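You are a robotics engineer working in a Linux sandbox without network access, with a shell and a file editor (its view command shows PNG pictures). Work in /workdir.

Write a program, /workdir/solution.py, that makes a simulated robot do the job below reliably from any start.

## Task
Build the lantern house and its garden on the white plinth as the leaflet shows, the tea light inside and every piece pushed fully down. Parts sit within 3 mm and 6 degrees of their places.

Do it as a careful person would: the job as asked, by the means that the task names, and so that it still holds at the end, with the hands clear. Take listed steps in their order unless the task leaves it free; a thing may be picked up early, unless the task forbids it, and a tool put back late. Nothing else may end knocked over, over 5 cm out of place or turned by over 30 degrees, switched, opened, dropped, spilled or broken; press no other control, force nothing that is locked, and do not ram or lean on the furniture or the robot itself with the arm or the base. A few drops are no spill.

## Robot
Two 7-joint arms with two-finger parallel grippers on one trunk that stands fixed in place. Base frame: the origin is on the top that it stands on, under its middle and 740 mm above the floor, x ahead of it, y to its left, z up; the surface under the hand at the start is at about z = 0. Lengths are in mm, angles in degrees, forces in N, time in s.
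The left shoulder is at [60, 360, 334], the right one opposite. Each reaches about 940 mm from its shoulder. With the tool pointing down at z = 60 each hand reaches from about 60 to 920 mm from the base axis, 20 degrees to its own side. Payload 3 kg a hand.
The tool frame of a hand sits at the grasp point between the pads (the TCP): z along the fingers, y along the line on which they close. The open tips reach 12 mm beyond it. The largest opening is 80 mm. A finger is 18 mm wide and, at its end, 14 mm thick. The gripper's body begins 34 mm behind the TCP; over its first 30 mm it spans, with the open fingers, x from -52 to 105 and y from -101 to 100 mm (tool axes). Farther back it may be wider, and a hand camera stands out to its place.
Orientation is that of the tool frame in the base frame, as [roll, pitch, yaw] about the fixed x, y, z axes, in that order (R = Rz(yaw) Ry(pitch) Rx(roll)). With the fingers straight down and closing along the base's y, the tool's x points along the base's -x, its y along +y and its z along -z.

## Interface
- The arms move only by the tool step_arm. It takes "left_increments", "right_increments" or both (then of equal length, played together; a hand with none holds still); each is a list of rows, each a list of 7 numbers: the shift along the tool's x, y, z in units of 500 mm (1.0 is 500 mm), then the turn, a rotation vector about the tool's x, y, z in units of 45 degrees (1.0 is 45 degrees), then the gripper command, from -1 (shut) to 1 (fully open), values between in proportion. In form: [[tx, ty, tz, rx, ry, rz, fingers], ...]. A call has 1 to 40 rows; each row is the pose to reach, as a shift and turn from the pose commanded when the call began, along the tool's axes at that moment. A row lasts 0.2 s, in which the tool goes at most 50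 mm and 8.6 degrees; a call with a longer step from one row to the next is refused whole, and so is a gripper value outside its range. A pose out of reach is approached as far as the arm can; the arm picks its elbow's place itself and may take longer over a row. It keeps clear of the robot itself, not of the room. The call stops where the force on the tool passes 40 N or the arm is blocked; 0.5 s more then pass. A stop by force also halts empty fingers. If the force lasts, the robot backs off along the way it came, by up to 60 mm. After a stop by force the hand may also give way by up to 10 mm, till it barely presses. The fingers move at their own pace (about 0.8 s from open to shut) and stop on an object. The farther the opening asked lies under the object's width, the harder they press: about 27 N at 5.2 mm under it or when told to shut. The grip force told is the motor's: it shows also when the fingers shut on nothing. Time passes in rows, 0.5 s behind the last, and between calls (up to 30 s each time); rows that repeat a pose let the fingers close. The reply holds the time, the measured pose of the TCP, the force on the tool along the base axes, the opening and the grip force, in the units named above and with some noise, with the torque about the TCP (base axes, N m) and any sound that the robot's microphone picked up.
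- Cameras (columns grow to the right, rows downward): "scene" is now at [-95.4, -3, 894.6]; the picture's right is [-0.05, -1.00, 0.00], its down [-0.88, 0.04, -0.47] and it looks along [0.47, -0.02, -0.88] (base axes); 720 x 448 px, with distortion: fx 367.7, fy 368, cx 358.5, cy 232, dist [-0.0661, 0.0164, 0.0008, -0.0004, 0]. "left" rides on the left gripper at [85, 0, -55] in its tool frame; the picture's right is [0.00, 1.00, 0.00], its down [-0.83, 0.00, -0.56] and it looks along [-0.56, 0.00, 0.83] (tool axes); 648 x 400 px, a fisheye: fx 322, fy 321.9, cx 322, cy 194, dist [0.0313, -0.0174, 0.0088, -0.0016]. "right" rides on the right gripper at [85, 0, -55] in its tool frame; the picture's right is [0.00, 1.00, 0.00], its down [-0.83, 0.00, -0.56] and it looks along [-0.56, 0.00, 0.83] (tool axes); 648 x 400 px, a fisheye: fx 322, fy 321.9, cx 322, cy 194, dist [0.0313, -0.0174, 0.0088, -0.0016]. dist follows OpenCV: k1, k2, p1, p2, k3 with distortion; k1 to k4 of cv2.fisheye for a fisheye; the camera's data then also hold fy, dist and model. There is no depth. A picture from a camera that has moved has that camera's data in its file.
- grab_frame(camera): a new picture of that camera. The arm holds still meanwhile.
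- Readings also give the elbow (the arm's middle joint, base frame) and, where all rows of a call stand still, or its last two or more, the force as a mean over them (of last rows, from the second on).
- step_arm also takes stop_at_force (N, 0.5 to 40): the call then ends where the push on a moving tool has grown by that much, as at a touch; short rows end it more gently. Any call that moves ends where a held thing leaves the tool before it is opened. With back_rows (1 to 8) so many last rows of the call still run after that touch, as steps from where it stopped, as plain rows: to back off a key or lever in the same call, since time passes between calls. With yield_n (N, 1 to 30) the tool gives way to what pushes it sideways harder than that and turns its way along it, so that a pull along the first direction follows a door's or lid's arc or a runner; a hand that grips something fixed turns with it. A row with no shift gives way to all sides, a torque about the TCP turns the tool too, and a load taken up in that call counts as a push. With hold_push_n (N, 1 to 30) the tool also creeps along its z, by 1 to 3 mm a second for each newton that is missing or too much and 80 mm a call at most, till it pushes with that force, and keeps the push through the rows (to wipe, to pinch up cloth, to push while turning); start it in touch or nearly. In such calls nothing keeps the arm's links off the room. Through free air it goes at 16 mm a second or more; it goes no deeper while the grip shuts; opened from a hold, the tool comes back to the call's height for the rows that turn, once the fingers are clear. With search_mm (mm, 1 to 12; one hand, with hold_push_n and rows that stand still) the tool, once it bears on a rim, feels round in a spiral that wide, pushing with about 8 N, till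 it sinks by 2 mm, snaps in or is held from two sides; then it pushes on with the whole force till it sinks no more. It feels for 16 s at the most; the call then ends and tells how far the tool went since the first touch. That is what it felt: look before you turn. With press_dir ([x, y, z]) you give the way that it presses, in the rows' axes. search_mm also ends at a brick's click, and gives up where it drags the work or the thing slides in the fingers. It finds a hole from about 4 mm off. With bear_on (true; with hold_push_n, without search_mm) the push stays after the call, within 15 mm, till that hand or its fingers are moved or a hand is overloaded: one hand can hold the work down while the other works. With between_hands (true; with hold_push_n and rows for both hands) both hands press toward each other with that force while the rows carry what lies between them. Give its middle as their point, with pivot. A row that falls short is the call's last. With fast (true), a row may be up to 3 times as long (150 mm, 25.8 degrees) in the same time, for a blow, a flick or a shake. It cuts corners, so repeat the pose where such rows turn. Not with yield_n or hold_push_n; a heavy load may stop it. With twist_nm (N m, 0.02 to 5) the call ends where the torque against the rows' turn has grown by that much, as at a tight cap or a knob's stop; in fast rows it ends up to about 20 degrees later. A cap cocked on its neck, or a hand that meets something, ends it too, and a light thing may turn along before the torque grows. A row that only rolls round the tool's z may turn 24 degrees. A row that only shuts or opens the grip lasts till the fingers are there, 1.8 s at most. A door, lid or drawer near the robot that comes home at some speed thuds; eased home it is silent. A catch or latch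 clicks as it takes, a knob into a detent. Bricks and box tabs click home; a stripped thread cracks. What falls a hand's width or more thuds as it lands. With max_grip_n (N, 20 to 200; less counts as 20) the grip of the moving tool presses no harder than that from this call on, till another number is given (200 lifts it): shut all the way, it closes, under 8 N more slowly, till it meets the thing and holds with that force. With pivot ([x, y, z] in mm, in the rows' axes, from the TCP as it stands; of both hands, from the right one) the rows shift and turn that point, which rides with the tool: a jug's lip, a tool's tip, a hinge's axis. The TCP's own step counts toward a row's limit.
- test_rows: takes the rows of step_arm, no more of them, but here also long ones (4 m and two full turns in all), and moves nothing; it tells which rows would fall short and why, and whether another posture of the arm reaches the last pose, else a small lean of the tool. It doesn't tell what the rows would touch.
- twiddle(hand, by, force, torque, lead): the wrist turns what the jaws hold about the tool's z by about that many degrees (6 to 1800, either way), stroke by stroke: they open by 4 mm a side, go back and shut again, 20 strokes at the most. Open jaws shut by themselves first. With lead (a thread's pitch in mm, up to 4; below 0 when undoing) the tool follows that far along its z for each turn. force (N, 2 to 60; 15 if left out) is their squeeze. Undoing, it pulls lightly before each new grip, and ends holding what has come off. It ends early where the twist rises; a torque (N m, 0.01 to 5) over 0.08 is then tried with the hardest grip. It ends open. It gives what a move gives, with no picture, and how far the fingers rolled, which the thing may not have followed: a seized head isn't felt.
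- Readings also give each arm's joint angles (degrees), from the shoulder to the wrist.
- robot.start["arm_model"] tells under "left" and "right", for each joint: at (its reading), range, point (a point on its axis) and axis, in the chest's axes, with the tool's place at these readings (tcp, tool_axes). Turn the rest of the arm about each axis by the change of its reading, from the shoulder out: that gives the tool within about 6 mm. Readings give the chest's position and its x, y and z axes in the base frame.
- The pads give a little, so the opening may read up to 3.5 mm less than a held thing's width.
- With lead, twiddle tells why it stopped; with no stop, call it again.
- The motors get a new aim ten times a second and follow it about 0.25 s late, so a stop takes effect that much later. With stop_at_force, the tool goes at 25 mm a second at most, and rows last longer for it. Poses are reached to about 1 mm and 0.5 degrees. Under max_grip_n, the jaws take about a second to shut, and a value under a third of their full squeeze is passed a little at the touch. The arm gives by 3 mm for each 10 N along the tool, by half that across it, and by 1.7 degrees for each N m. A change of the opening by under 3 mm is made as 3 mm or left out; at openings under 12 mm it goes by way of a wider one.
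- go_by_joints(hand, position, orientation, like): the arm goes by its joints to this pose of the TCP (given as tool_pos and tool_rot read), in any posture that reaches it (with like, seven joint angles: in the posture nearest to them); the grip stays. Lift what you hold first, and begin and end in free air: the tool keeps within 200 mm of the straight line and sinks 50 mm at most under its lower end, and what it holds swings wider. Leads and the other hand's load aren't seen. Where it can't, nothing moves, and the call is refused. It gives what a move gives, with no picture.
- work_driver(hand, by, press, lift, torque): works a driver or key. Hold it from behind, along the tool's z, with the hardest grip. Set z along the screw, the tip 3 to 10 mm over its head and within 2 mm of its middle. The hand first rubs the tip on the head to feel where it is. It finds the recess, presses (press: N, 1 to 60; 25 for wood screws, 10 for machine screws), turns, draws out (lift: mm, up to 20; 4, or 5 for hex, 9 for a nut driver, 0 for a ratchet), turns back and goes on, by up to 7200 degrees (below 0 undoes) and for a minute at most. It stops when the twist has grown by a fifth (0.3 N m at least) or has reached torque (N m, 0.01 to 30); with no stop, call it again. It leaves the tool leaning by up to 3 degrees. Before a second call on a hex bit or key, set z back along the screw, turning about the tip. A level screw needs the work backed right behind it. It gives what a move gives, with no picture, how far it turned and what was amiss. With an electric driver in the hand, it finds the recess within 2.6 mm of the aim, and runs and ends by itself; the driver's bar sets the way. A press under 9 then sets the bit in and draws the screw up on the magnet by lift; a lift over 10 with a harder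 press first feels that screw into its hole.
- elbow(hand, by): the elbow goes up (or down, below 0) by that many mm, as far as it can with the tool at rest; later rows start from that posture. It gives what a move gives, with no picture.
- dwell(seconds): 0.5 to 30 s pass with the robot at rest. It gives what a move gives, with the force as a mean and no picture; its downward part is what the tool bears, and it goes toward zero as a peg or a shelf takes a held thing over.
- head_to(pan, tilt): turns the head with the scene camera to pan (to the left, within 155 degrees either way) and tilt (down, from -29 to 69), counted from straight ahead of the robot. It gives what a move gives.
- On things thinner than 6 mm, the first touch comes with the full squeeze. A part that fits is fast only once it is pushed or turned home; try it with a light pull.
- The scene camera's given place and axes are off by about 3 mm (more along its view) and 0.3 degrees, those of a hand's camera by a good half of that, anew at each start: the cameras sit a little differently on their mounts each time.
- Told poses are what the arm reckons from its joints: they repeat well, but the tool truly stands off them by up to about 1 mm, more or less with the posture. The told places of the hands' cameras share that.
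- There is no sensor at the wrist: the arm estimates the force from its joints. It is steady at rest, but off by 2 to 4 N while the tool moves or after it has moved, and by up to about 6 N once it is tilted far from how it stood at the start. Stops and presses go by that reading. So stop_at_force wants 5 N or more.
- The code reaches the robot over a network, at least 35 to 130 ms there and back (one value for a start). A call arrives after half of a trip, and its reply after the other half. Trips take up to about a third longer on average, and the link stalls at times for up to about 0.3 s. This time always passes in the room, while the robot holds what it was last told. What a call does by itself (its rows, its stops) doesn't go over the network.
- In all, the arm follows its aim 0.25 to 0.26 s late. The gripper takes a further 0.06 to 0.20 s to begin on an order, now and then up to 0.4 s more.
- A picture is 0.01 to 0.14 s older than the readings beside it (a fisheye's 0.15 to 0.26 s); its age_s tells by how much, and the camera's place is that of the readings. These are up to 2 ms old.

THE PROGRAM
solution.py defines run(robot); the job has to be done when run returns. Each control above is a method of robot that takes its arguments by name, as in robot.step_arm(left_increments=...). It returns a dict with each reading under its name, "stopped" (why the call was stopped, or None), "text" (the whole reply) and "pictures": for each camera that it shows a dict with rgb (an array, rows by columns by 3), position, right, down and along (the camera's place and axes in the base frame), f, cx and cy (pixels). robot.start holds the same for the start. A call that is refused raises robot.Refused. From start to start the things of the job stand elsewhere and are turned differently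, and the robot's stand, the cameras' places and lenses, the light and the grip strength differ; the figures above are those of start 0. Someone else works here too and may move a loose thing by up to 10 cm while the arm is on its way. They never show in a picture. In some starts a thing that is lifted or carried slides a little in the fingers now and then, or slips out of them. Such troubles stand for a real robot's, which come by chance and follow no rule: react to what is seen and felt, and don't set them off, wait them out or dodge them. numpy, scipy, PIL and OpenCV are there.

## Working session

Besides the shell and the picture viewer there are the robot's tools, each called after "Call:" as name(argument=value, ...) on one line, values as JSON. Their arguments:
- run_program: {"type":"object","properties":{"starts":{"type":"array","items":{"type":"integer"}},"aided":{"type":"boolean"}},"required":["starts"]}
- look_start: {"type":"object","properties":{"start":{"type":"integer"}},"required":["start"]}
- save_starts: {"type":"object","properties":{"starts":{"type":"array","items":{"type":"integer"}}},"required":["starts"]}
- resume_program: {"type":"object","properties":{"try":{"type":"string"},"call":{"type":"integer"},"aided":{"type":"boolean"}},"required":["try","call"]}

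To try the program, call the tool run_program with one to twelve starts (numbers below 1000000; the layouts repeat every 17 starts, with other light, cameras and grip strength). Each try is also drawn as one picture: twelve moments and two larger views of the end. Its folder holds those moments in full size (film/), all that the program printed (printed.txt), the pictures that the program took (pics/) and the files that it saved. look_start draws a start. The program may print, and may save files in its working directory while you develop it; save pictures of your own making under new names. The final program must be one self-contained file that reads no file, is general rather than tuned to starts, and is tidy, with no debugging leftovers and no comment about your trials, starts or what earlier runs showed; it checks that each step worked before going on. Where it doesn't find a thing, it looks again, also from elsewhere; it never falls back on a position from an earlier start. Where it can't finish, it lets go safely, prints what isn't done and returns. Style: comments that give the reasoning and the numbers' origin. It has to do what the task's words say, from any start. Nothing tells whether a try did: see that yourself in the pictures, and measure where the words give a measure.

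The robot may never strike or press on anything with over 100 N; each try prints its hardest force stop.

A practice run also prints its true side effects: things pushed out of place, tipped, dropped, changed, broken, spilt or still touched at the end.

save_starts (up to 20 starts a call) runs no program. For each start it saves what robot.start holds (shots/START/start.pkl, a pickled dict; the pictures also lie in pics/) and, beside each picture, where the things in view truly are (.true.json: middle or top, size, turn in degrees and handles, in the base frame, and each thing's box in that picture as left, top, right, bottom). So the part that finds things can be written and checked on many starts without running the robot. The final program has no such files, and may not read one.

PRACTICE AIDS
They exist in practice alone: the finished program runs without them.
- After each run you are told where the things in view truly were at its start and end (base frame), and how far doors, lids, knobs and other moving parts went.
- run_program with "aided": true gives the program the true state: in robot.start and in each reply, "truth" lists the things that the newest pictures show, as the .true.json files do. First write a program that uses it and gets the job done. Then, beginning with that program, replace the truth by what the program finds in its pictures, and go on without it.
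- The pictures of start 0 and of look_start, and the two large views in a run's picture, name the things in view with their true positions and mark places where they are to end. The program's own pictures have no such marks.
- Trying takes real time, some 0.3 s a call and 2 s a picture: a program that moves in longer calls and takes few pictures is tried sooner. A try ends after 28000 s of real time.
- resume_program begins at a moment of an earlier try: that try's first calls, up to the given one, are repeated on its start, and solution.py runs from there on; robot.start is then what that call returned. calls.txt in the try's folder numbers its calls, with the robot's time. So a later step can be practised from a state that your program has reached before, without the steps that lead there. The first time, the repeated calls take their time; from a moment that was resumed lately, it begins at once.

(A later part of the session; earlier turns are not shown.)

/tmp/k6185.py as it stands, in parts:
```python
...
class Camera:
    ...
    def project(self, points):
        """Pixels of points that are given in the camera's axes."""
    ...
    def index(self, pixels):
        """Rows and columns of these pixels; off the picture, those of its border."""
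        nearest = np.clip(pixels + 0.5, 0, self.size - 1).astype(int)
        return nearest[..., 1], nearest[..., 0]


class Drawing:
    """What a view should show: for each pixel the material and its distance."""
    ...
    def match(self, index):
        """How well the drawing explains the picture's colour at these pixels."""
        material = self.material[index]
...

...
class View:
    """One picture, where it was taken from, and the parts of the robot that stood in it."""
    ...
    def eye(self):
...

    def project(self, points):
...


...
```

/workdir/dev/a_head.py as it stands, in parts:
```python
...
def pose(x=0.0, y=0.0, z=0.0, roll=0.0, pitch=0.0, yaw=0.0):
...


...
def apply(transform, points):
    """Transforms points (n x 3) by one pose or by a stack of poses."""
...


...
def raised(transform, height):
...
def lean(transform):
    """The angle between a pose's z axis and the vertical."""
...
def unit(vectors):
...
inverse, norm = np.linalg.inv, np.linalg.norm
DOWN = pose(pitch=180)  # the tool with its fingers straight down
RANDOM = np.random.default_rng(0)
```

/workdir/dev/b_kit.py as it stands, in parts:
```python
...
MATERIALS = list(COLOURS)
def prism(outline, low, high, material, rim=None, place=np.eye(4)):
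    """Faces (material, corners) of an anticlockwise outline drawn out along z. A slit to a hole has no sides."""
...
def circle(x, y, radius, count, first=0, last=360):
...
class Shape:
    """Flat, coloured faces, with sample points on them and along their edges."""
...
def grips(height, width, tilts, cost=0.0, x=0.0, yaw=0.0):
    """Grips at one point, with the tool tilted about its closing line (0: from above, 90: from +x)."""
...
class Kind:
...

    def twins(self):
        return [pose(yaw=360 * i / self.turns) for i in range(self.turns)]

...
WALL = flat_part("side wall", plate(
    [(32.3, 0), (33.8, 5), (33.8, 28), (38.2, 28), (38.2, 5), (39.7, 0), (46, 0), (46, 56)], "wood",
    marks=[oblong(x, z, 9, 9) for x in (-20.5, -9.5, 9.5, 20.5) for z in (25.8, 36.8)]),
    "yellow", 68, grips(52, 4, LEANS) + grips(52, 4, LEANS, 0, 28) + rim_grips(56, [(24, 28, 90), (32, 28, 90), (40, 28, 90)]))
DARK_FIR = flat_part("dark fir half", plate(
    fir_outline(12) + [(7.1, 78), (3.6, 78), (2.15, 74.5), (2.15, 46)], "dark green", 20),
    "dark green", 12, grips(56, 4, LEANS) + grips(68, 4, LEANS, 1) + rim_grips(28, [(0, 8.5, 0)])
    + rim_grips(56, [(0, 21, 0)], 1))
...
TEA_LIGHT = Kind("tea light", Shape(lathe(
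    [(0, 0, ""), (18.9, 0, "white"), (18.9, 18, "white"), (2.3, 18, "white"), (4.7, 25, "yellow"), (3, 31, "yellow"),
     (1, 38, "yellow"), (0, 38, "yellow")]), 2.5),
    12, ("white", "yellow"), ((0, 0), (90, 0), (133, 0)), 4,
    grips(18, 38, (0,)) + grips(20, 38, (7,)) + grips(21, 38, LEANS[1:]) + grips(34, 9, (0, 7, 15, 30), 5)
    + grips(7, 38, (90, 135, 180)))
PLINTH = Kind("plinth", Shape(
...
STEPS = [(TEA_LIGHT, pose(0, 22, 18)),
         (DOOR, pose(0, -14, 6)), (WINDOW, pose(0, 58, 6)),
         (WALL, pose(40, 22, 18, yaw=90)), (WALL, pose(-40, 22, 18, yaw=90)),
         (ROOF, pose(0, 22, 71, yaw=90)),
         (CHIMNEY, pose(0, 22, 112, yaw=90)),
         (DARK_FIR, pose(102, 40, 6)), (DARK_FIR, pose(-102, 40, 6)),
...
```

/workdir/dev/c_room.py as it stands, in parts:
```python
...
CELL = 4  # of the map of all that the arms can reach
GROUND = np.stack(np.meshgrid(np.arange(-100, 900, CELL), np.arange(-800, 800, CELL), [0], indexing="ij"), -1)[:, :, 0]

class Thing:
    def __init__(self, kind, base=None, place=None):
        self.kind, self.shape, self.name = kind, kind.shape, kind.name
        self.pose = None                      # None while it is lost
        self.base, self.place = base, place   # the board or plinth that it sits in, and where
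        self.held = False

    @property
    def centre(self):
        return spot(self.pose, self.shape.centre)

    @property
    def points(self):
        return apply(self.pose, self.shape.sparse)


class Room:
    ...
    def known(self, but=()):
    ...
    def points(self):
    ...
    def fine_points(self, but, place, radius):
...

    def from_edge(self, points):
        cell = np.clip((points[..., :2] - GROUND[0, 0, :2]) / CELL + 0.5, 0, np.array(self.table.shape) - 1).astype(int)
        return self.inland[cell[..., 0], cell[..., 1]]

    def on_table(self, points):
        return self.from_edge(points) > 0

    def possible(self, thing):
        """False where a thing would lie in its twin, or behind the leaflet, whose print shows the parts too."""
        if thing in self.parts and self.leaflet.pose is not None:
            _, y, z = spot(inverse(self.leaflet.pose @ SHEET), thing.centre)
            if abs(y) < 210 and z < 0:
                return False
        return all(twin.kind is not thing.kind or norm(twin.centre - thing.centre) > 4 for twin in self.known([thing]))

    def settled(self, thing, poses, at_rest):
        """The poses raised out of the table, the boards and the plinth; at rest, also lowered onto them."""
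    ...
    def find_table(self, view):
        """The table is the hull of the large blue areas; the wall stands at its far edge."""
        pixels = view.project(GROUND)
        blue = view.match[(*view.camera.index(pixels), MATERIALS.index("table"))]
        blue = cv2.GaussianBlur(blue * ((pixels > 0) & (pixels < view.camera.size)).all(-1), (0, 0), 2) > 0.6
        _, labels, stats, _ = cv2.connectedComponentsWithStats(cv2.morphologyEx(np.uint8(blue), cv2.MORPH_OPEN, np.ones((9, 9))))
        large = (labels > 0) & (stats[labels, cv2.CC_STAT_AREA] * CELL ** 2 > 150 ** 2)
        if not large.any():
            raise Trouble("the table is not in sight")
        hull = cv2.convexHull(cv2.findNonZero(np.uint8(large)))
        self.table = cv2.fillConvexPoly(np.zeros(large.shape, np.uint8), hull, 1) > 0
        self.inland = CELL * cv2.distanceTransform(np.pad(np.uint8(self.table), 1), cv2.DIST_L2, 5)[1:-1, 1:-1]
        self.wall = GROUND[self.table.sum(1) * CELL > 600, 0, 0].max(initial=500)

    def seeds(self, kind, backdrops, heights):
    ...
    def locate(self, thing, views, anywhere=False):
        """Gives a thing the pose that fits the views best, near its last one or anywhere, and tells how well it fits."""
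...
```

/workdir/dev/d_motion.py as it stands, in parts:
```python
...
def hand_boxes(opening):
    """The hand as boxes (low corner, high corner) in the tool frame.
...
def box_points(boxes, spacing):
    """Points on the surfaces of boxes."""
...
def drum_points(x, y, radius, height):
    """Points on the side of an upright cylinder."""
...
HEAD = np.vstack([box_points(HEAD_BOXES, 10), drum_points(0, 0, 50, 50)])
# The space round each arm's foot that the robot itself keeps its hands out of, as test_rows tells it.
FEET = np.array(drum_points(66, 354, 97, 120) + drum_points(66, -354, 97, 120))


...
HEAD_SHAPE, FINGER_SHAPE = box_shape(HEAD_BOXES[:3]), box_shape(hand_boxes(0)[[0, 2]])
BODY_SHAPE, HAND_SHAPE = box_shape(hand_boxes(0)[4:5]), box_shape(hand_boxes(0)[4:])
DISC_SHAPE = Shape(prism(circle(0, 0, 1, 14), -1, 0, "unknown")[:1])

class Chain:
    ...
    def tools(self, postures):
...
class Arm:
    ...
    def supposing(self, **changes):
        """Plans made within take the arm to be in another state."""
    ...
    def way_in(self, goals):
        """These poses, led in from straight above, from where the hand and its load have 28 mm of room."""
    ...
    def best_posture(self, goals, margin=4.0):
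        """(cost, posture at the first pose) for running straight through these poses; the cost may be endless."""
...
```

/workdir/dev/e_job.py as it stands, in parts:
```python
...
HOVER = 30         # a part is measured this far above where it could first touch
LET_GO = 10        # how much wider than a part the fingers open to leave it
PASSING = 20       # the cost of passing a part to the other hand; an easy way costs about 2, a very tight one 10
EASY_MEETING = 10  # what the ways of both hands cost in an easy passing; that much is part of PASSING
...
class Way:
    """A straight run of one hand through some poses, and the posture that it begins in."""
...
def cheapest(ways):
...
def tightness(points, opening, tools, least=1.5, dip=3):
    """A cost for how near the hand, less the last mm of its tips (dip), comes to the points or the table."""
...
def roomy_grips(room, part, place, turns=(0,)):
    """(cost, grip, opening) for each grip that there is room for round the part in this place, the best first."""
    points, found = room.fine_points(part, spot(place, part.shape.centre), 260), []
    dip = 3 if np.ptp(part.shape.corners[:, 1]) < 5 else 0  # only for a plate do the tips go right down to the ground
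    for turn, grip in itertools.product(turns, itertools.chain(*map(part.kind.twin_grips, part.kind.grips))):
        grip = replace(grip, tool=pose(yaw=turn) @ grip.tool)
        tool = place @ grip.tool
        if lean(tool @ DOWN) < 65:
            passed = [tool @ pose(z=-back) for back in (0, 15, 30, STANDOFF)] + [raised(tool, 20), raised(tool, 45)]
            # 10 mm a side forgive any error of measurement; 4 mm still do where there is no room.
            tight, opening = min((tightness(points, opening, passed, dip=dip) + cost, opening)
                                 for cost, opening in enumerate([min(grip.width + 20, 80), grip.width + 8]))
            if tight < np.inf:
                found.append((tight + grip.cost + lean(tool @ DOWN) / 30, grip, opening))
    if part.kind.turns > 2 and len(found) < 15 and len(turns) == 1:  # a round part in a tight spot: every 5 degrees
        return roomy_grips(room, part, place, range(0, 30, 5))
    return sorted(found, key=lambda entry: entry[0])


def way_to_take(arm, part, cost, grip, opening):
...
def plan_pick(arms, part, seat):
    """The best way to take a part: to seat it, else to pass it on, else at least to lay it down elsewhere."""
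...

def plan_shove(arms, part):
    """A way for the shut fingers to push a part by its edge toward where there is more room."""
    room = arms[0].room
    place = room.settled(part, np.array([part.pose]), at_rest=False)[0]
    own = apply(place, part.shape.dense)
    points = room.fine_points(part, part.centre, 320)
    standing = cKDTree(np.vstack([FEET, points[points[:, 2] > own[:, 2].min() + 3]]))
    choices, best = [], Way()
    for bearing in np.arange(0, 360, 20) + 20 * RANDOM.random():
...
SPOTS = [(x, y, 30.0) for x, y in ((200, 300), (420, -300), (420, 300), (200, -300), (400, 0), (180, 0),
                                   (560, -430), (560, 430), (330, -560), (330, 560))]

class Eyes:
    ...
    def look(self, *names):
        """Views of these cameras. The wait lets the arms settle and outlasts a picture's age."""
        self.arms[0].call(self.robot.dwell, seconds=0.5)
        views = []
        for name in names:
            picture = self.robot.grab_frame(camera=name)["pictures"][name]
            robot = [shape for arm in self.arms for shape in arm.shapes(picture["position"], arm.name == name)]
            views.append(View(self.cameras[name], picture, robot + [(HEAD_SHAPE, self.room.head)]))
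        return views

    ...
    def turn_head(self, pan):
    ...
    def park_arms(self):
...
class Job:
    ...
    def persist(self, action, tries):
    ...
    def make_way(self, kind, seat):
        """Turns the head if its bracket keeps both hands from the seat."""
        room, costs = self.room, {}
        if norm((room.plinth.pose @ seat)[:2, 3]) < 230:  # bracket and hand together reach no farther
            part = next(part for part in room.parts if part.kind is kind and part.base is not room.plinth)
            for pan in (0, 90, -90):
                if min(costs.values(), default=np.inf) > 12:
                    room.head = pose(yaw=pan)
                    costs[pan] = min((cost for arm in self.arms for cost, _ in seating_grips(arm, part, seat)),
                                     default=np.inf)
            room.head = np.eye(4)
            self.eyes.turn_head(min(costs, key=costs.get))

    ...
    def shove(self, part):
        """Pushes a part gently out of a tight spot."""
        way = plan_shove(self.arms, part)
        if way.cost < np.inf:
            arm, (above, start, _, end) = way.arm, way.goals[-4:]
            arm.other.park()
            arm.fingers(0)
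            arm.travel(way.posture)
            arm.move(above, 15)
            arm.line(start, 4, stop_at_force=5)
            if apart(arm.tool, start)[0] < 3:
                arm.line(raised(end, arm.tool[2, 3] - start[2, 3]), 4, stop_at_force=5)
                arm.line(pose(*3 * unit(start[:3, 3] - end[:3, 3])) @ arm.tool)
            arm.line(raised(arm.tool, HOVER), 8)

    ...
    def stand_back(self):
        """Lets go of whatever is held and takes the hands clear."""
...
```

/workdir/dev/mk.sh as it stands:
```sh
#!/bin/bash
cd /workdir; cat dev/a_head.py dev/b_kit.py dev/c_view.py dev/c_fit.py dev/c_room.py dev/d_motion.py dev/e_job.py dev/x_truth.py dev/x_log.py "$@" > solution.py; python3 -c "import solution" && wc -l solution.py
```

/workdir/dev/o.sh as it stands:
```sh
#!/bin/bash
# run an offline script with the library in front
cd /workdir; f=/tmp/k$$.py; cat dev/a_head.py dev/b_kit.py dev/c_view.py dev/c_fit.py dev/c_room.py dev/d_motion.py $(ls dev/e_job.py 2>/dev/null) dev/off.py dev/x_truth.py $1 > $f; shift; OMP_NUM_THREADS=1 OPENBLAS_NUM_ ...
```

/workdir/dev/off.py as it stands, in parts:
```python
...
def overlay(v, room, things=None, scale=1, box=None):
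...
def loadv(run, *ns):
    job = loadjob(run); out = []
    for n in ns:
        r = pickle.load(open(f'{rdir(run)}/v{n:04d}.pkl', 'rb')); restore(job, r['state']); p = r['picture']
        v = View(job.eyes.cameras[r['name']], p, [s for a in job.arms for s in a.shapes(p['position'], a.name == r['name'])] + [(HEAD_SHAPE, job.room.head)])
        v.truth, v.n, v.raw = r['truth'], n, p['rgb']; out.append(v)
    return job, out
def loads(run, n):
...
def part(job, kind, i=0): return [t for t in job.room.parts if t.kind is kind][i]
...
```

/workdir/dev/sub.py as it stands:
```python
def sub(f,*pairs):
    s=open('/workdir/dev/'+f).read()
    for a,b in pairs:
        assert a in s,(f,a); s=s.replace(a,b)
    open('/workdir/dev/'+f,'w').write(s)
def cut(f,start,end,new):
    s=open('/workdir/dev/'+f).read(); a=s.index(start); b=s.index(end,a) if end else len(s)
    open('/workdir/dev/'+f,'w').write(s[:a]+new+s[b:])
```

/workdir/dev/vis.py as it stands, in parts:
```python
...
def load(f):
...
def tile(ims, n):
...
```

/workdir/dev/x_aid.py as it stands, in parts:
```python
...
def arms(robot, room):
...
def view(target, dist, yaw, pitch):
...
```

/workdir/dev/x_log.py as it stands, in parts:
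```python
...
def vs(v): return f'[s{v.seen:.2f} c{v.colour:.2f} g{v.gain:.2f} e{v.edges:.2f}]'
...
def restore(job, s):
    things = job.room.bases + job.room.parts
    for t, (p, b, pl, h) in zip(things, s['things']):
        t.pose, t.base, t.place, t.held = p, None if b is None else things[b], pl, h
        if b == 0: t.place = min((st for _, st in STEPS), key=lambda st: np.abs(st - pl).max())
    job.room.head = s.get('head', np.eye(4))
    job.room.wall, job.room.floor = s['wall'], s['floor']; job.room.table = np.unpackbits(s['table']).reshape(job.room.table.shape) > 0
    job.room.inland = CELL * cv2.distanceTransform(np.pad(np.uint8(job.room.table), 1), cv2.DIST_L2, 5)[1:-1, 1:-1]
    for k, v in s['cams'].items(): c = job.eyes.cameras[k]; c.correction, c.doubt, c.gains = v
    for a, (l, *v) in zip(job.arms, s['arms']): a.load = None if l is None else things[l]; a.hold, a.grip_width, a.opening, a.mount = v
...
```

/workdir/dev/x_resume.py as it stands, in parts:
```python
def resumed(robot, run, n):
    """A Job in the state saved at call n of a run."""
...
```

View /tmp/a.png

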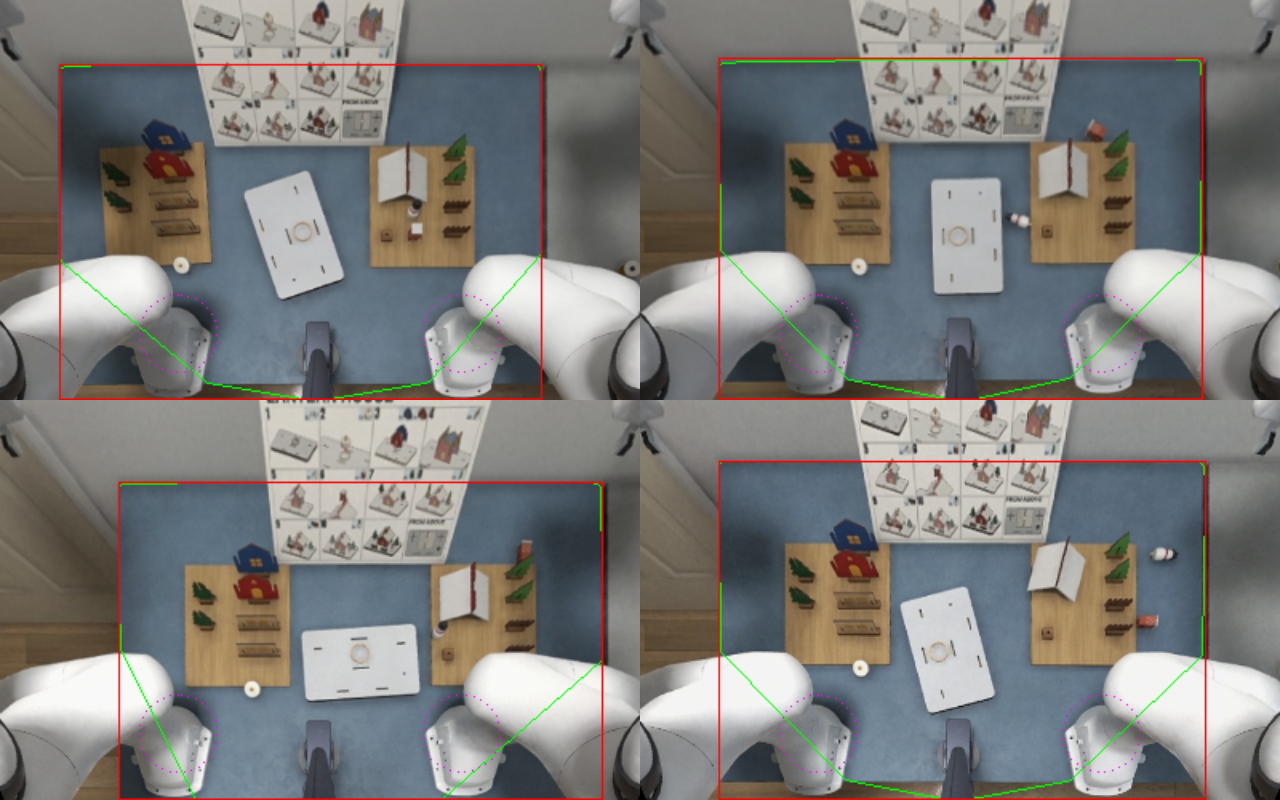

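```bash
cd /workdir; PYTHONPATH=dev python3 - <<'E'
from sub import *
sub('c_room.py',
("""    def from_edge(self, points):
        cell = np.clip((points[..., :2] - GROUND[0, 0, :2]) / CELL + 0.5, 0, np.array(self.table.shape) - 1).astype(int)
        return self.inland[cell[..., 0], cell[..., 1]]

    def on_table(self, points):
        return self.from_edge(points) > 0
""","""    def from_edge(self, points):
        return self.inland[cells(points)]

    def on_table(self, points):
        return self.table[cells(points)]
"""),
("""

class Thing:""","""

def cells(points):
    cell = np.clip((points[..., :2] - GROUND[0, 0, :2]) / CELL + 0.5, 0, np.array(GROUND.shape[:2]) - 1).astype(int)
    return cell[..., 0], cell[..., 1]


class Thing:"""),
('''        """False where a thing would lie in its twin, or behind the leaflet, whose print shows the parts too."""
''','''        """False in its twin's place, off the table and behind the leaflet, whose print shows the parts too."""
'''),
("            if abs(y) < 210 and z < 0:","            if (abs(y) < 210 and z < 0) or not self.on_table(thing.centre):"),
('"""The table is the hull of the large blue areas; the wall stands at its far edge."""','"""The table is the oblong round the large blue areas, less the robot\'s stands; the wall is at its far edge."""'),
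("""        hull = cv2.convexHull(cv2.findNonZero(np.uint8(large)))
        self.table = cv2.fillConvexPoly(np.zeros(large.shape, np.uint8), hull, 1) > 0
        self.inland = CELL * cv2.distanceTransform(np.pad(np.uint8(self.table), 1), cv2.DIST_L2, 5)[1:-1, 1:-1]
        self.wall = GROUND[self.table.sum(1) * CELL > 600, 0, 0].max(initial=500)
""","""        corners = cv2.boxPoints(cv2.minAreaRect(cv2.findNonZero(np.uint8(large))))
        top = cv2.fillConvexPoly(np.zeros(large.shape, np.uint8), np.int32(corners.round()), 1)
        self.inland = CELL * cv2.distanceTransform(np.pad(top, 1), cv2.DIST_L2, 5)[1:-1, 1:-1]
        self.wall = GROUND[top.sum(1) * CELL > 600, 0, 0].max(initial=500)
        for outline in STANDS:
            cv2.fillPoly(top, [np.int32(cells(np.array(outline))[::-1]).T.copy()], 0)
        self.table = top > 0
"""))
sub('d_motion.py',
("""# The space round each arm's foot that the robot itself keeps its hands out of, as test_rows tells it.
FEET = np.array(drum_points(66, 354, 97, 120) + drum_points(66, -354, 97, 120))
""","""# The outlines of the stands of the arms and of the head, as the scene camera sees them.
STANDS = [[(-95, y + 65), (-95, y - 65), (60, y - 95), *circle(60, y, 74, 5, -50, 50), (60, y + 95)] for y in (360, -360)]
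STANDS += [circle(0, 0, 48, 12)]
# The space round each arm's foot that the robot itself keeps its hands out of, as test_rows tells it.
FEET = np.array([point for y in (354, -354) for x, radius, height in ((66, 97, 120), (-30, 85, 80), (62, 70, 300))
                 for point in drum_points(x, y, radius, height)])
"""),
("""DISC_SHAPE = ""","""STANDS_SHAPE = Shape([face for outline in STANDS for face in prism(outline, 0, 40, "unknown")], 50)
DISC_SHAPE = """))
sub('e_job.py',("robot + [(HEAD_SHAPE, self.room.head)]))","robot))"),
("""            views.append(View(self.cameras""","""            robot += [(HEAD_SHAPE, self.room.head), (STANDS_SHAPE, np.eye(4))]
            views.append(View(self.cameras"""),
("(330, -560), (330, 560))]","(330, -560), (330, 560), (130, -540), (130, 540))]"))
for f in ('off.py','x_log.py'):
    sub(f,("    job.room.inland = CELL * cv2.distanceTransform(np.pad(np.uint8(job.room.table), 1), cv2.DIST_L2, 5)[1:-1, 1:-1]\n",
"""    top = cv2.fillConvexPoly(np.zeros(job.room.table.shape, np.uint8), np.int32(cv2.boxPoints(cv2.minAreaRect(cv2.findNonZero(np.uint8(job.room.table)))).round()), 1)
    job.room.inland = CELL * cv2.distanceTransform(np.pad(top, 1), cv2.DIST_L2, 5)[1:-1, 1:-1]
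    for outline in STANDS: cv2.fillPoly(top, [np.int32(cells(np.array(outline))[::-1]).T.copy()], 0)
    job.room.table = top > 0
"""))
sub('off.py',("[(HEAD_SHAPE, job.room.head)]","[(HEAD_SHAPE, job.room.head), (STANDS_SHAPE, np.eye(4))]"))
E
grep -n "^def circle" -A5 dev/b_kit.py
cat > /tmp/t.py <<'E'
job,V=loadv('036_start73',203,206); room=job.room; t=part(job,TEA_LIGHT); t.pose=None
v=room.locate(t,V,True); print(vs(v),t.centre)
ims=[]
for run,n in (('036_start73',206),('036_start69',104),('036_start69',7),('036_start75',610)):
    job,(v,)=loadv(run,n); room=job.room
    if n==7: room.find_table(v); print(room.wall)
    im=overlay(v,room,[]); d=Drawing(v,room,room.known())
    c,_=cv2.findContours(np.uint8(d.material==2),cv2.RETR_LIST,cv2.CHAIN_APPROX_NONE); cv2.drawContours(im,c,-1,(0,255,0),1); ims.append(cv2.resize(im,(648,400)))
cv2.imwrite('/tmp/a.png',tile(ims,2))
E
dev/o.sh /tmp/t.py
```

```text
41:def circle(x, y, radius, count, first=0, last=360):
42-    angles = np.radians(np.linspace(first, last, count, endpoint=last - first < 360))
43-    return list(zip(x + radius * np.cos(angles), y + radius * np.sin(angles)))
44-
45-
46-def oblong(x, y, length, width):
[s0.91 c0.78 g0.64 e0.96] [ 117.52 -479.73   19.43]
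752
```

View /tmp/a.png

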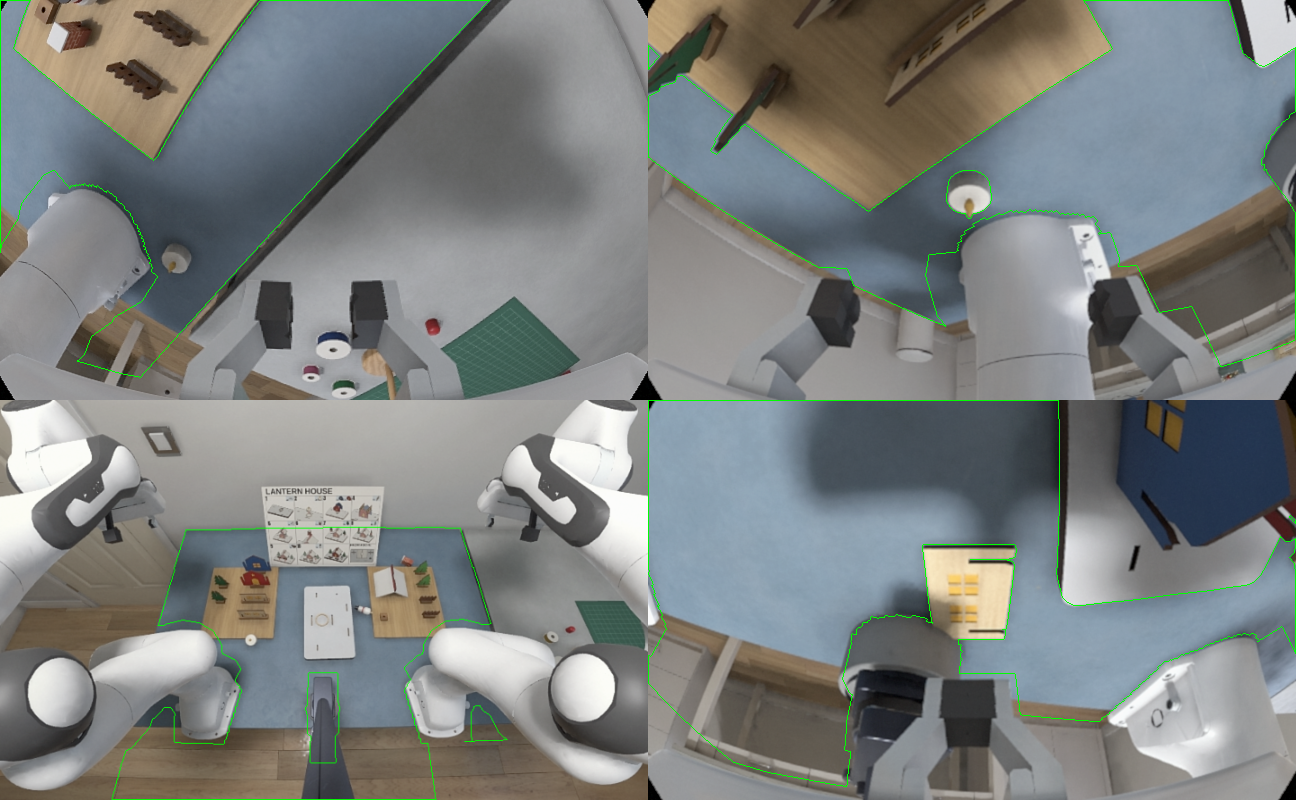

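```bash
cd /workdir; PYTHONPATH=dev python3 - <<'E'
from sub import *
sub('c_room.py',
("""        pixels = view.project(GROUND)
        blue = view.match[(*view.camera.index(pixels), MATERIALS.index("table"))]
        blue = cv2.GaussianBlur(blue * ((pixels > 0) & (pixels < view.camera.size)).all(-1), (0, 0), 2) > 0.6
""","""        index = view.camera.index(view.project(GROUND))
        visible = Drawing(view, self, []).depth[index] > norm(GROUND - view.eye, axis=-1) - 20
        blue = cv2.GaussianBlur(view.match[(*index, MATERIALS.index("table"))] * visible, (0, 0), 2) > 0.6
"""))
cut('e_job.py','def plan_shove','\n\n# -----','''def shove_lanes(room, part, place, points):
    """(cost, bearing, length) for each straight shift of a part that has room, the best first."""
    own, lanes = apply(place, part.shape.dense), []
    standing = cKDTree(np.vstack([FEET, points[points[:, 2] > own[:, 2].min() + 3]]))
    for bearing in np.arange(0, 360, 15) + 15 * RANDOM.random():
        ahead = pose(yaw=bearing)[:3, 0]
        gaps = standing.query(own + np.arange(0, 61, 5)[:, None, None] * ahead)[0]
        # It may slide along what it touches now, but not run into anything more.
        touching = (gaps < 3).sum(1)
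        last = np.argmax(np.r_[touching > 1.3 * touching[0] + 3, True]) - 1
        if last >= 3 and room.from_edge(own + 5 * last * ahead).min() > min(50, room.from_edge(own).min()):
            then = roomy_grips(room, part, pose(*5 * last * ahead) @ place)
            lanes.append((np.mean(300 / (gaps[last] + 10)) + 12 / (1 + len(then)), bearing, 5 * last))
    return sorted(lanes)


def plan_shove(arms, part):
    """A way for the shut fingers to push a part by its edge toward where there is more room."""
    room, best = arms[0].room, Way()
    place = room.settled(part, np.array([part.pose]), at_rest=False)[0]
    own, points = apply(place, part.shape.dense), room.fine_points(part, part.centre, 320)
    up = place[:3, 1] * np.sign(place[2, 1]) if part.kind.flat else np.array([0, 0, 1])  # away from what it lies on
    corners = box_points(hand_boxes(0)[:2], 300)
    for (cost, bearing, length), _ in itertools.product(shove_lanes(room, part, place, points), range(400)):
        aside, slant = RANDOM.normal(size=2) * [part.shape.radius / 2.5, 35]
        cost += abs(aside) / 10 + abs(slant) / 20
        if cost + 2 > best.cost or abs(slant) > 65:
            continue
        lane = pose(*part.centre[:2], yaw=bearing) @ pose(y=aside)
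        ahead, local = lane[:3, 0], apply(inverse(lane), own)
        rear = own[np.argsort(local[:, 0] + 100 * np.maximum(np.abs(local[:, 1]) - 4, 0))[:10]]
        # The tips' deepest corner runs 2 mm above the part's underside, and starts clear of it.
        tool = pose(pitch=slant, yaw=RANDOM.random() * 360) @ DOWN
        tips = apply(tool, corners)
        tool = pose(*rear[(rear @ up).argmin()] + 2 * up - tips[(tips @ up).argmin()]) @ tool
        backs = [pose(*-back * ahead) @ tool for back in range(5, 45, 5)]
        start = next((start for start in backs if tightness(own, 0, [start], 4) < np.inf), tool)
        passed = [raised(start, HOVER)] + [pose(*ahead * (length + 8) * share) @ start for share in (0, 0.5, 1)]
        cost += tightness(own, 0, passed[:2]) + tightness(points, 0, [pose(*-2 * up) @ tool for tool in passed])
        for arm in arms:
            if cost + 2 < best.cost:
                with arm.supposing(width=0), arm.other.supposing(posture=arm.other.parked):
                    goals = arm.way_in(passed)
                    strain, posture = arm.best_posture(goals)
                best = cheapest([best, Way(cost + strain, posture, goals, arm)])
    return best
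''')
sub('e_job.py',("dip = 3 if np.ptp(part.shape.corners[:, 1]) < 5 else 0","dip = 3 if part.kind.flat else 0"),
('''        way = plan_shove(self.arms, part)
''','''        x, y, _ = part.centre
        if np.hypot(x, y) < HEAD_REACH:  # its bracket is turned crosswise
            self.eyes.park_arms()
            self.eyes.turn_head(round(np.degrees(np.arctan2(y, x))) % 180 - 90)
        way = plan_shove(self.arms, part)
'''),
("< 230:  # bracket and hand together reach no farther","< HEAD_REACH:"),
("PASSING = 20 ","HEAD_REACH = 230   # farther than this from its stand, the head's bracket is in no hand's way\nPASSING = 20 "))
sub('b_kit.py',("""    def twins(self):""","""    @property
    def flat(self):
        return np.ptp(self.shape.corners[:, 1]) < 5

    def twins(self):"""),
("""grips(34, 9, (0, 7, 15, 30), 5)
    + grips(7, 38, (90, 135, 180)))""","""grips(34, 9, (0, 7, 15, 30), 5)
    + grips(22, 38, (45,), 2, 5) + grips(34, 9, (45, 55), 6, 5) + grips(7, 38, (90, 135, 180)))"""))
E
cat > dev/t_mc.py <<'E'
def parked(job):
    for a in job.arms: a.posture=a.parked; a.tool=a.chain.tools(a.parked)[0]; a.load=None; a.missed=[]
def rescue(job,t,seat,n=4,say=print):
    room=job.room; out=[]
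    for i in range(n+1):
        t0=time.time(); room.head=np.eye(4)
        try: w=plan_pick(job.arms,t,seat) if seat is not None else cheapest(next(([w] for c in roomy_grips(room,t,t.pose) for a in job.arms if (w:=way_to_take(a,t,*c)).cost<np.inf),[]))
        except Trouble as e: out.append(str(e)); break
        if w.cost<np.inf: out.append(f'pick {w.cost:.0f} {w.arm.name} w{w.width} l{lean(w.goals[-1]@DOWN):.0f} {time.time()-t0:.0f}s'); return True,out
        if i==n: break
        x,y,_=t.centre
        if np.hypot(x,y)<HEAD_REACH: room.head=pose(yaw=np.degrees(np.arctan2(y,x))%180-90)
        w=plan_shove(job.arms,t)
        if w.cost==np.inf:
            out.append(f'no shove {time.time()-t0:.0f}s')
            if len(out)>1 and out[-2].startswith('no'): break
            continue
        d=(w.goals[-1]-w.goals[-3])[:3,3]; d-=8*unit(d); t.pose=pose(*d)@t.pose
        out.append(f'shove {w.cost:.0f} {w.arm.name} l{lean(w.goals[-1]@DOWN):.0f} by {d[:2].round()} {time.time()-t0:.0f}s')
    return False,out
E
cat dev/t_mc.py - > /tmp/t.py <<'E'
for run,n,kind,i in [('036_start69',104,TEA_LIGHT,0),('036_start75',600,WALL,4),('036_start78',652,DARK_FIR,8),('036_start73',530,TEA_LIGHT,0)][int(sys.argv[1])::2]:
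    job=loads(run,n); parked(job); t=next(p for p in job.room.parts if p.kind is kind and p.base is None)
    if n==530: t.pose=pose(119,-480)
    print(run,rescue(job,t,STEPS[i][1]),t.centre,flush=True)
E
time (dev/o.sh /tmp/t.py 0 & dev/o.sh /tmp/t.py 1; wait)
```

```text
036_start69 (True, ['pick 27 right w9 l54 8s']) [183.89 336.47  18.44]
036_start75 (True, ['shove 20 left l14 by [ 6. 60.] 15s', 'shove 12 right l16 by [ 4. 60.] 18s', 'pick 53 right w56 l0 1s']) [94.79 91.42  1.9 ]
036_start78 (True, ['shove 25 right l20 by [-43. -42.] 11s', 'shove 18 left l11 by [-47. -37.] 6s', 'shove 9 left l18 by [-35. -49.] 8s', 'pick 23 right w4 l31 3s']) [366.   -62.7   22.39]
036_start73 (True, ['pick 19 right w9 l55 16s']) [ 119. -480.   19.]
real	0m51.344s
user	1m25.376s
sys	0m1.689s
```

```bash
cd /workdir; cat dev/x_resume.py dev/mk.sh; for r in 69 73 75 78; do echo $r $(grep -c "REFUSED go\|REFUSED step" runs/036_start$r/log.txt) $(ls runs/036_start$r/s0*.pkl | sed 's/.*s0//; s/.pkl//' | tr '\n' ' '); grep "REFUSED [a-z]*_" runs/036_start$r/log.txt | cut -c1-30; done
```

```text
def resumed(robot, run, n):
    """A Job in the state saved at call n of a run."""
    import glob
    now, robot.start = robot.start, pickle.load(open(f'/workdir/runs/{run}/start.pkl', 'rb'))
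    pickle.dump(robot.start, open('start.pkl', 'wb'))
    job = Job(robot); f = glob.glob(f'/workdir/runs/{run}/[sv]{n:04d}.pkl')[0]; s = pickle.load(open(f, 'rb'))
    restore(job, s.get('state', s)); robot.n = n
    for a in job.arms: a.read(now)
    return job
def finish(job):
    job.eyes.survey = lambda: None
    global Job; C = Job; Job = lambda robot: job
    real_run(job.robot)
#!/bin/bash
cd /workdir; cat dev/a_head.py dev/b_kit.py dev/c_view.py dev/c_fit.py dev/c_room.py dev/d_motion.py dev/e_job.py dev/x_truth.py dev/x_log.py "$@" > solution.py; python3 -c "import solution" && wc -l solution.py
69 0 056 073 095 104 113 122 131 140 149 158 167 176
73 2 071 101 110 206 328 430 480 490 500 510 520 530
    #192 REFUSED go_by_joints:
    #297 REFUSED go_by_joints:
75 1 055 095 115 195 232 269 290 335 366 398 427 473 511 546 574 588 600
    #162 REFUSED go_by_joints:
78 0 053 078 153 189 225 247 320 358 400 444 464 521 532 543 554 573 584 594 613 624 633 643 652
```

```bash
cd /workdir; cat > dev/x_onestep.py <<'E'

def experiment(robot):
    import glob
    now = robot.start; best = None
    for f in glob.glob('/workdir/runs/0[3-9]*/s0*.pkl'):
        r = pickle.load(open(f, 'rb'))['reply']
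        d = abs(r['time'] - now['time']) + np.abs(np.subtract(r['left_joint angles'], now['left_joint angles'])).sum() + np.abs(np.subtract(r['right_joint angles'], now['right_joint angles'])).sum()
        best = min(best or (d, f), (d, f))
    print('resume', best)
    job = resumed(robot, best[1].split('/')[-2], int(best[1][-8:-4]))
    try: job.persist(job.step, 12); r = 'seated'
    except Trouble as e: r = f'FAILED {e}'
    job.stand_back(); print(r)
E
dev/mk.sh dev/x_resume.py dev/x_onestep.py
```

```text
2408 solution.py
```

Call:
resume_program(try="036_start69", call=95, aided=true)

```text
start 69: the program ran to its end; ended at 308 s after 46 calls; force stops 0; side effects: none; picture: runs/037_start69/film.png
truly, at the start (base frame, mm): house plinth middle [293.0, -21.0, 11.0], turned 1.0 degrees; battery tea light middle [217.0, 243.0, 24.0], turned 114.0 degrees; door gable middle [440.0, 245.0, 62.0], turned -90.0 degrees; window gable middle [505.0, 245.0, 62.0], turned -90.0 degrees; side wall middle [310.0, 245.0, 36.0], turned -90.0 degrees; dark fir half middle [375.0, 375.0, 47.0], turned -90.0 degrees; pale fir half middle [440.0, -385.0, 48.0], turned -90.0 degrees; picket fence middle [310.0, -385.0, 28.0], turned -90.0 degrees; side wall middle [375.0, 245.0, 36.0], turned -90.0 degrees; dark fir half middle [440.0, 375.0, 47.0], turned -90.0 degrees; pale fir half middle [500.0, -385.0, 48.0], turned -90.0 degrees; picket fence middle [370.0, -385.0, 28.0], turned -90.0 degrees; house roof middle [440.0, -260.0, 41.0], turned -90.0 degrees; brick chimney middle [551.0, -341.0, 12.0], turned -121.0 degrees; wooden snowman middle [334.0, -150.0, 13.0], turned -21.0 degrees; house leaflet middle [630.0, -5.0, 133.0], turned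 -90.0 degrees
truly, at the end (base frame, mm): house plinth middle [293.0, -21.0, 11.0], turned 1.0 degrees; battery tea light middle [292.0, 1.0, 37.0], turned 139.0 degrees; door gable middle [440.0, 245.0, 62.0], turned -90.0 degrees; window gable middle [505.0, 245.0, 62.0], turned -90.0 degrees; side wall middle [310.0, 245.0, 36.0], turned -90.0 degrees; dark fir half middle [375.0, 375.0, 47.0], turned -90.0 degrees; pale fir half middle [440.0, -385.0, 48.0], turned -90.0 degrees; picket fence middle [310.0, -385.0, 28.0], turned -90.0 degrees; side wall middle [375.0, 245.0, 36.0], turned -90.0 degrees; dark fir half middle [440.0, 375.0, 47.0], turned -90.0 degrees; pale fir half middle [500.0, -385.0, 48.0], turned -90.0 degrees; picket fence middle [370.0, -385.0, 28.0], turned -90.0 degrees; house roof middle [440.0, -260.0, 41.0], turned -90.0 degrees; brick chimney middle [551.0, -341.0, 12.0], turned -121.0 degrees; wooden snowman middle [334.0, -150.0, 13.0], turned -21.0 degrees; parts board middle [380.0, -310.0, 10.0], turned -90.0 degrees
seated
```

Call:
resume_program(try="036_start73", call=110, aided=true)

```text
start 73: the program ran to its end; ended at 507 s after 131 calls; force stops 0; side effects: none; picture: runs/038_start73/film.png
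truly, at the start (base frame, mm): house plinth middle [305.0, 58.0, 11.0], turned -161.0 degrees; battery tea light middle [228.0, 333.0, 24.0], turned 11.0 degrees; door gable middle [447.0, 352.0, 62.0], turned -86.0 degrees; window gable middle [512.0, 356.0, 62.0], turned -86.0 degrees; side wall middle [318.0, 343.0, 36.0], turned -86.0 degrees; dark fir half middle [374.0, 477.0, 47.0], turned -86.0 degrees; pale fir half middle [440.0, -335.0, 48.0], turned -90.0 degrees; picket fence middle [310.0, -335.0, 28.0], turned -90.0 degrees; side wall middle [383.0, 348.0, 36.0], turned -86.0 degrees; dark fir half middle [439.0, 482.0, 47.0], turned -86.0 degrees; pale fir half middle [500.0, -335.0, 48.0], turned -90.0 degrees; picket fence middle [370.0, -335.0, 28.0], turned -90.0 degrees; house roof middle [440.0, -210.0, 41.0], turned -90.0 degrees; brick chimney middle [305.0, -235.0, 30.0], turned -90.0 degrees; wooden snowman middle [354.0, -231.0, 42.0], turned -38.0 degrees; house leaflet middle [630.0, 45.0, 133.0], turned -90.0 degrees
truly, at the end (base frame, mm): house plinth middle [321.0, 114.0, 11.0], turned -160.0 degrees; battery tea light middle [329.0, 94.0, 37.0], turned 15.0 degrees; door gable middle [447.0, 352.0, 62.0], turned -86.0 degrees; window gable middle [512.0, 356.0, 62.0], turned -86.0 degrees; side wall middle [318.0, 343.0, 36.0], turned -86.0 degrees; dark fir half middle [374.0, 477.0, 47.0], turned -86.0 degrees; pale fir half middle [440.0, -335.0, 48.0], turned -90.0 degrees; picket fence middle [310.0, -335.0, 28.0], turned -90.0 degrees; side wall middle [383.0, 348.0, 36.0], turned -86.0 degrees; dark fir half middle [439.0, 482.0, 47.0], turned -86.0 degrees; pale fir half middle [500.0, -335.0, 48.0], turned -90.0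 degrees; picket fence middle [370.0, -335.0, 28.0], turned -90.0 degrees; house roof middle [440.0, -210.0, 41.0], turned -90.0 degrees; brick chimney middle [305.0, -235.0, 30.0], turned -90.0 degrees; wooden snowman middle [354.0, -231.0, 42.0], turned -38.0 degrees; parts board middle [384.0, 403.0, 10.0], turned -86.0 degrees
seated
```

Call:
resume_program(try="036_start75", call=334, aided=true)

```text
start 75: the program ran to its end; ended at 775 s after 93 calls; force stops 0; side effects: none; picture: runs/039_start75/film.png
truly, at the start (base frame, mm): house plinth middle [277.0, -92.0, 11.0], turned 29.0 degrees; battery tea light middle [149.0, 199.0, 19.0], turned 12.0 degrees; door gable middle [474.0, 196.0, 62.0], turned -90.0 degrees; window gable middle [539.0, 196.0, 62.0], turned -90.0 degrees; side wall middle [344.0, 197.0, 36.0], turned -90.0 degrees; dark fir half middle [410.0, 327.0, 47.0], turned -90.0 degrees; pale fir half middle [440.0, -485.0, 48.0], turned -90.0 degrees; picket fence middle [310.0, -485.0, 28.0], turned -90.0 degrees; side wall middle [409.0, 197.0, 36.0], turned -90.0 degrees; dark fir half middle [475.0, 326.0, 47.0], turned -90.0 degrees; pale fir half middle [500.0, -485.0, 48.0], turned -90.0 degrees; picket fence middle [370.0, -485.0, 28.0], turned -90.0 degrees; house roof middle [449.0, -335.0, 41.0], turned -84.0 degrees; brick chimney middle [346.0, -422.0, 30.0], turned 117.0 degrees; wooden snowman middle [316.0, -276.0, 34.0], turned 126.0 degrees; parts board middle [380.0, -410.0, 10.0], turned -90.0 degrees
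truly, at the end (base frame, mm): house plinth middle [277.0, -92.0, 11.0], turned 29.0 degrees; battery tea light middle [267.0, -72.0, 37.0], turned 41.0 degrees; door gable middle [284.0, -104.0, 60.0], turned 28.0 degrees; window gable middle [249.0, -41.0, 60.0], turned -152.0 degrees; side wall middle [302.0, -53.0, 46.0], turned -61.0 degrees; dark fir half middle [411.0, 326.0, 47.0], turned -90.0 degrees; pale fir half middle [440.0, -485.0, 48.0], turned -90.0 degrees; picket fence middle [310.0, -485.0, 28.0], turned -90.0 degrees; side wall middle [231.0, -91.0, 46.0], turned -61.0 degrees; dark fir half middle [476.0, 326.0, 47.0], turned -90.0 degrees; pale fir half middle [500.0, -485.0, 48.0], turned -90.0 degrees; picket fence middle [370.0, -485.0, 28.0], turned -90.0 degrees; house roof middle [449.0, -335.0, 41.0], turned -84.0 degrees; brick chimney middle [346.0, -422.0, 30.0], turned 117.0 degrees; wooden snowman middle [316.0, -276.0, 34.0], turned 126.0 degrees; parts board middle [380.0, -410.0, 10.0], turned -90.0 degrees
seated
```

Call:
resume_program(try="036_start78", call=521, aided=true)

```text
start 78: the program ran to its end; ended at 1640 s after 228 calls; force stops 0; side effects: none; picture: runs/040_start78/film.png
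truly, at the start (base frame, mm): house plinth middle [234.0, -103.0, 11.0], turned -86.0 degrees; battery tea light middle [167.0, 162.0, 24.0], turned 172.0 degrees; door gable middle [390.0, 145.0, 62.0], turned -90.0 degrees; window gable middle [455.0, 145.0, 62.0], turned -90.0 degrees; side wall middle [260.0, 145.0, 36.0], turned -90.0 degrees; dark fir half middle [325.0, 275.0, 47.0], turned -90.0 degrees; pale fir half middle [390.0, -485.0, 48.0], turned -90.0 degrees; picket fence middle [260.0, -485.0, 28.0], turned -90.0 degrees; side wall middle [325.0, 145.0, 36.0], turned -90.0 degrees; dark fir half middle [390.0, 275.0, 47.0], turned -90.0 degrees; pale fir half middle [450.0, -485.0, 48.0], turned -90.0 degrees; picket fence middle [320.0, -485.0, 28.0], turned -90.0 degrees; house roof middle [390.0, -360.0, 41.0], turned -90.0 degrees; brick chimney middle [505.0, -507.0, 12.0], turned -4.0 degrees; wooden snowman middle [301.0, -290.0, 42.0], turned 74.0 degrees; house leaflet middle [580.0, -105.0, 133.0], turned -90.0 degrees
truly, at the end (base frame, mm): house plinth middle [234.0, -103.0, 11.0], turned -86.0 degrees; door gable middle [220.0, -104.0, 60.0], turned -86.0 degrees; window gable middle [292.0, -99.0, 60.0], turned -86.0 degrees; side wall middle [259.0, -142.0, 46.0], turned 4.0 degrees; dark fir half middle [489.0, 56.0, 21.0], turned -2.0 degrees; pale fir half middle [390.0, -485.0, 48.0], turned -90.0 degrees; picket fence middle [260.0, -485.0, 28.0], turned -90.0 degrees; side wall middle [253.0, -62.0, 46.0], turned -176.0 degrees; dark fir half middle [280.0, -202.0, 45.0], turned 94.0 degrees; pale fir half middle [450.0, -485.0, 48.0], turned -90.0 degrees; picket fence middle [320.0, -485.0, 28.0], turned -90.0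 degrees; house roof middle [256.0, -102.0, 103.0], turned -86.0 degrees; brick chimney middle [256.0, -102.0, 134.0], turned -86.0 degrees; wooden snowman middle [301.0, -290.0, 42.0], turned 74.0 degrees; parts board middle [330.0, -410.0, 10.0], turned -90.0 degrees
there was no room to grip the dark fir half.
FAILED there was no room to grip the dark fir half
```

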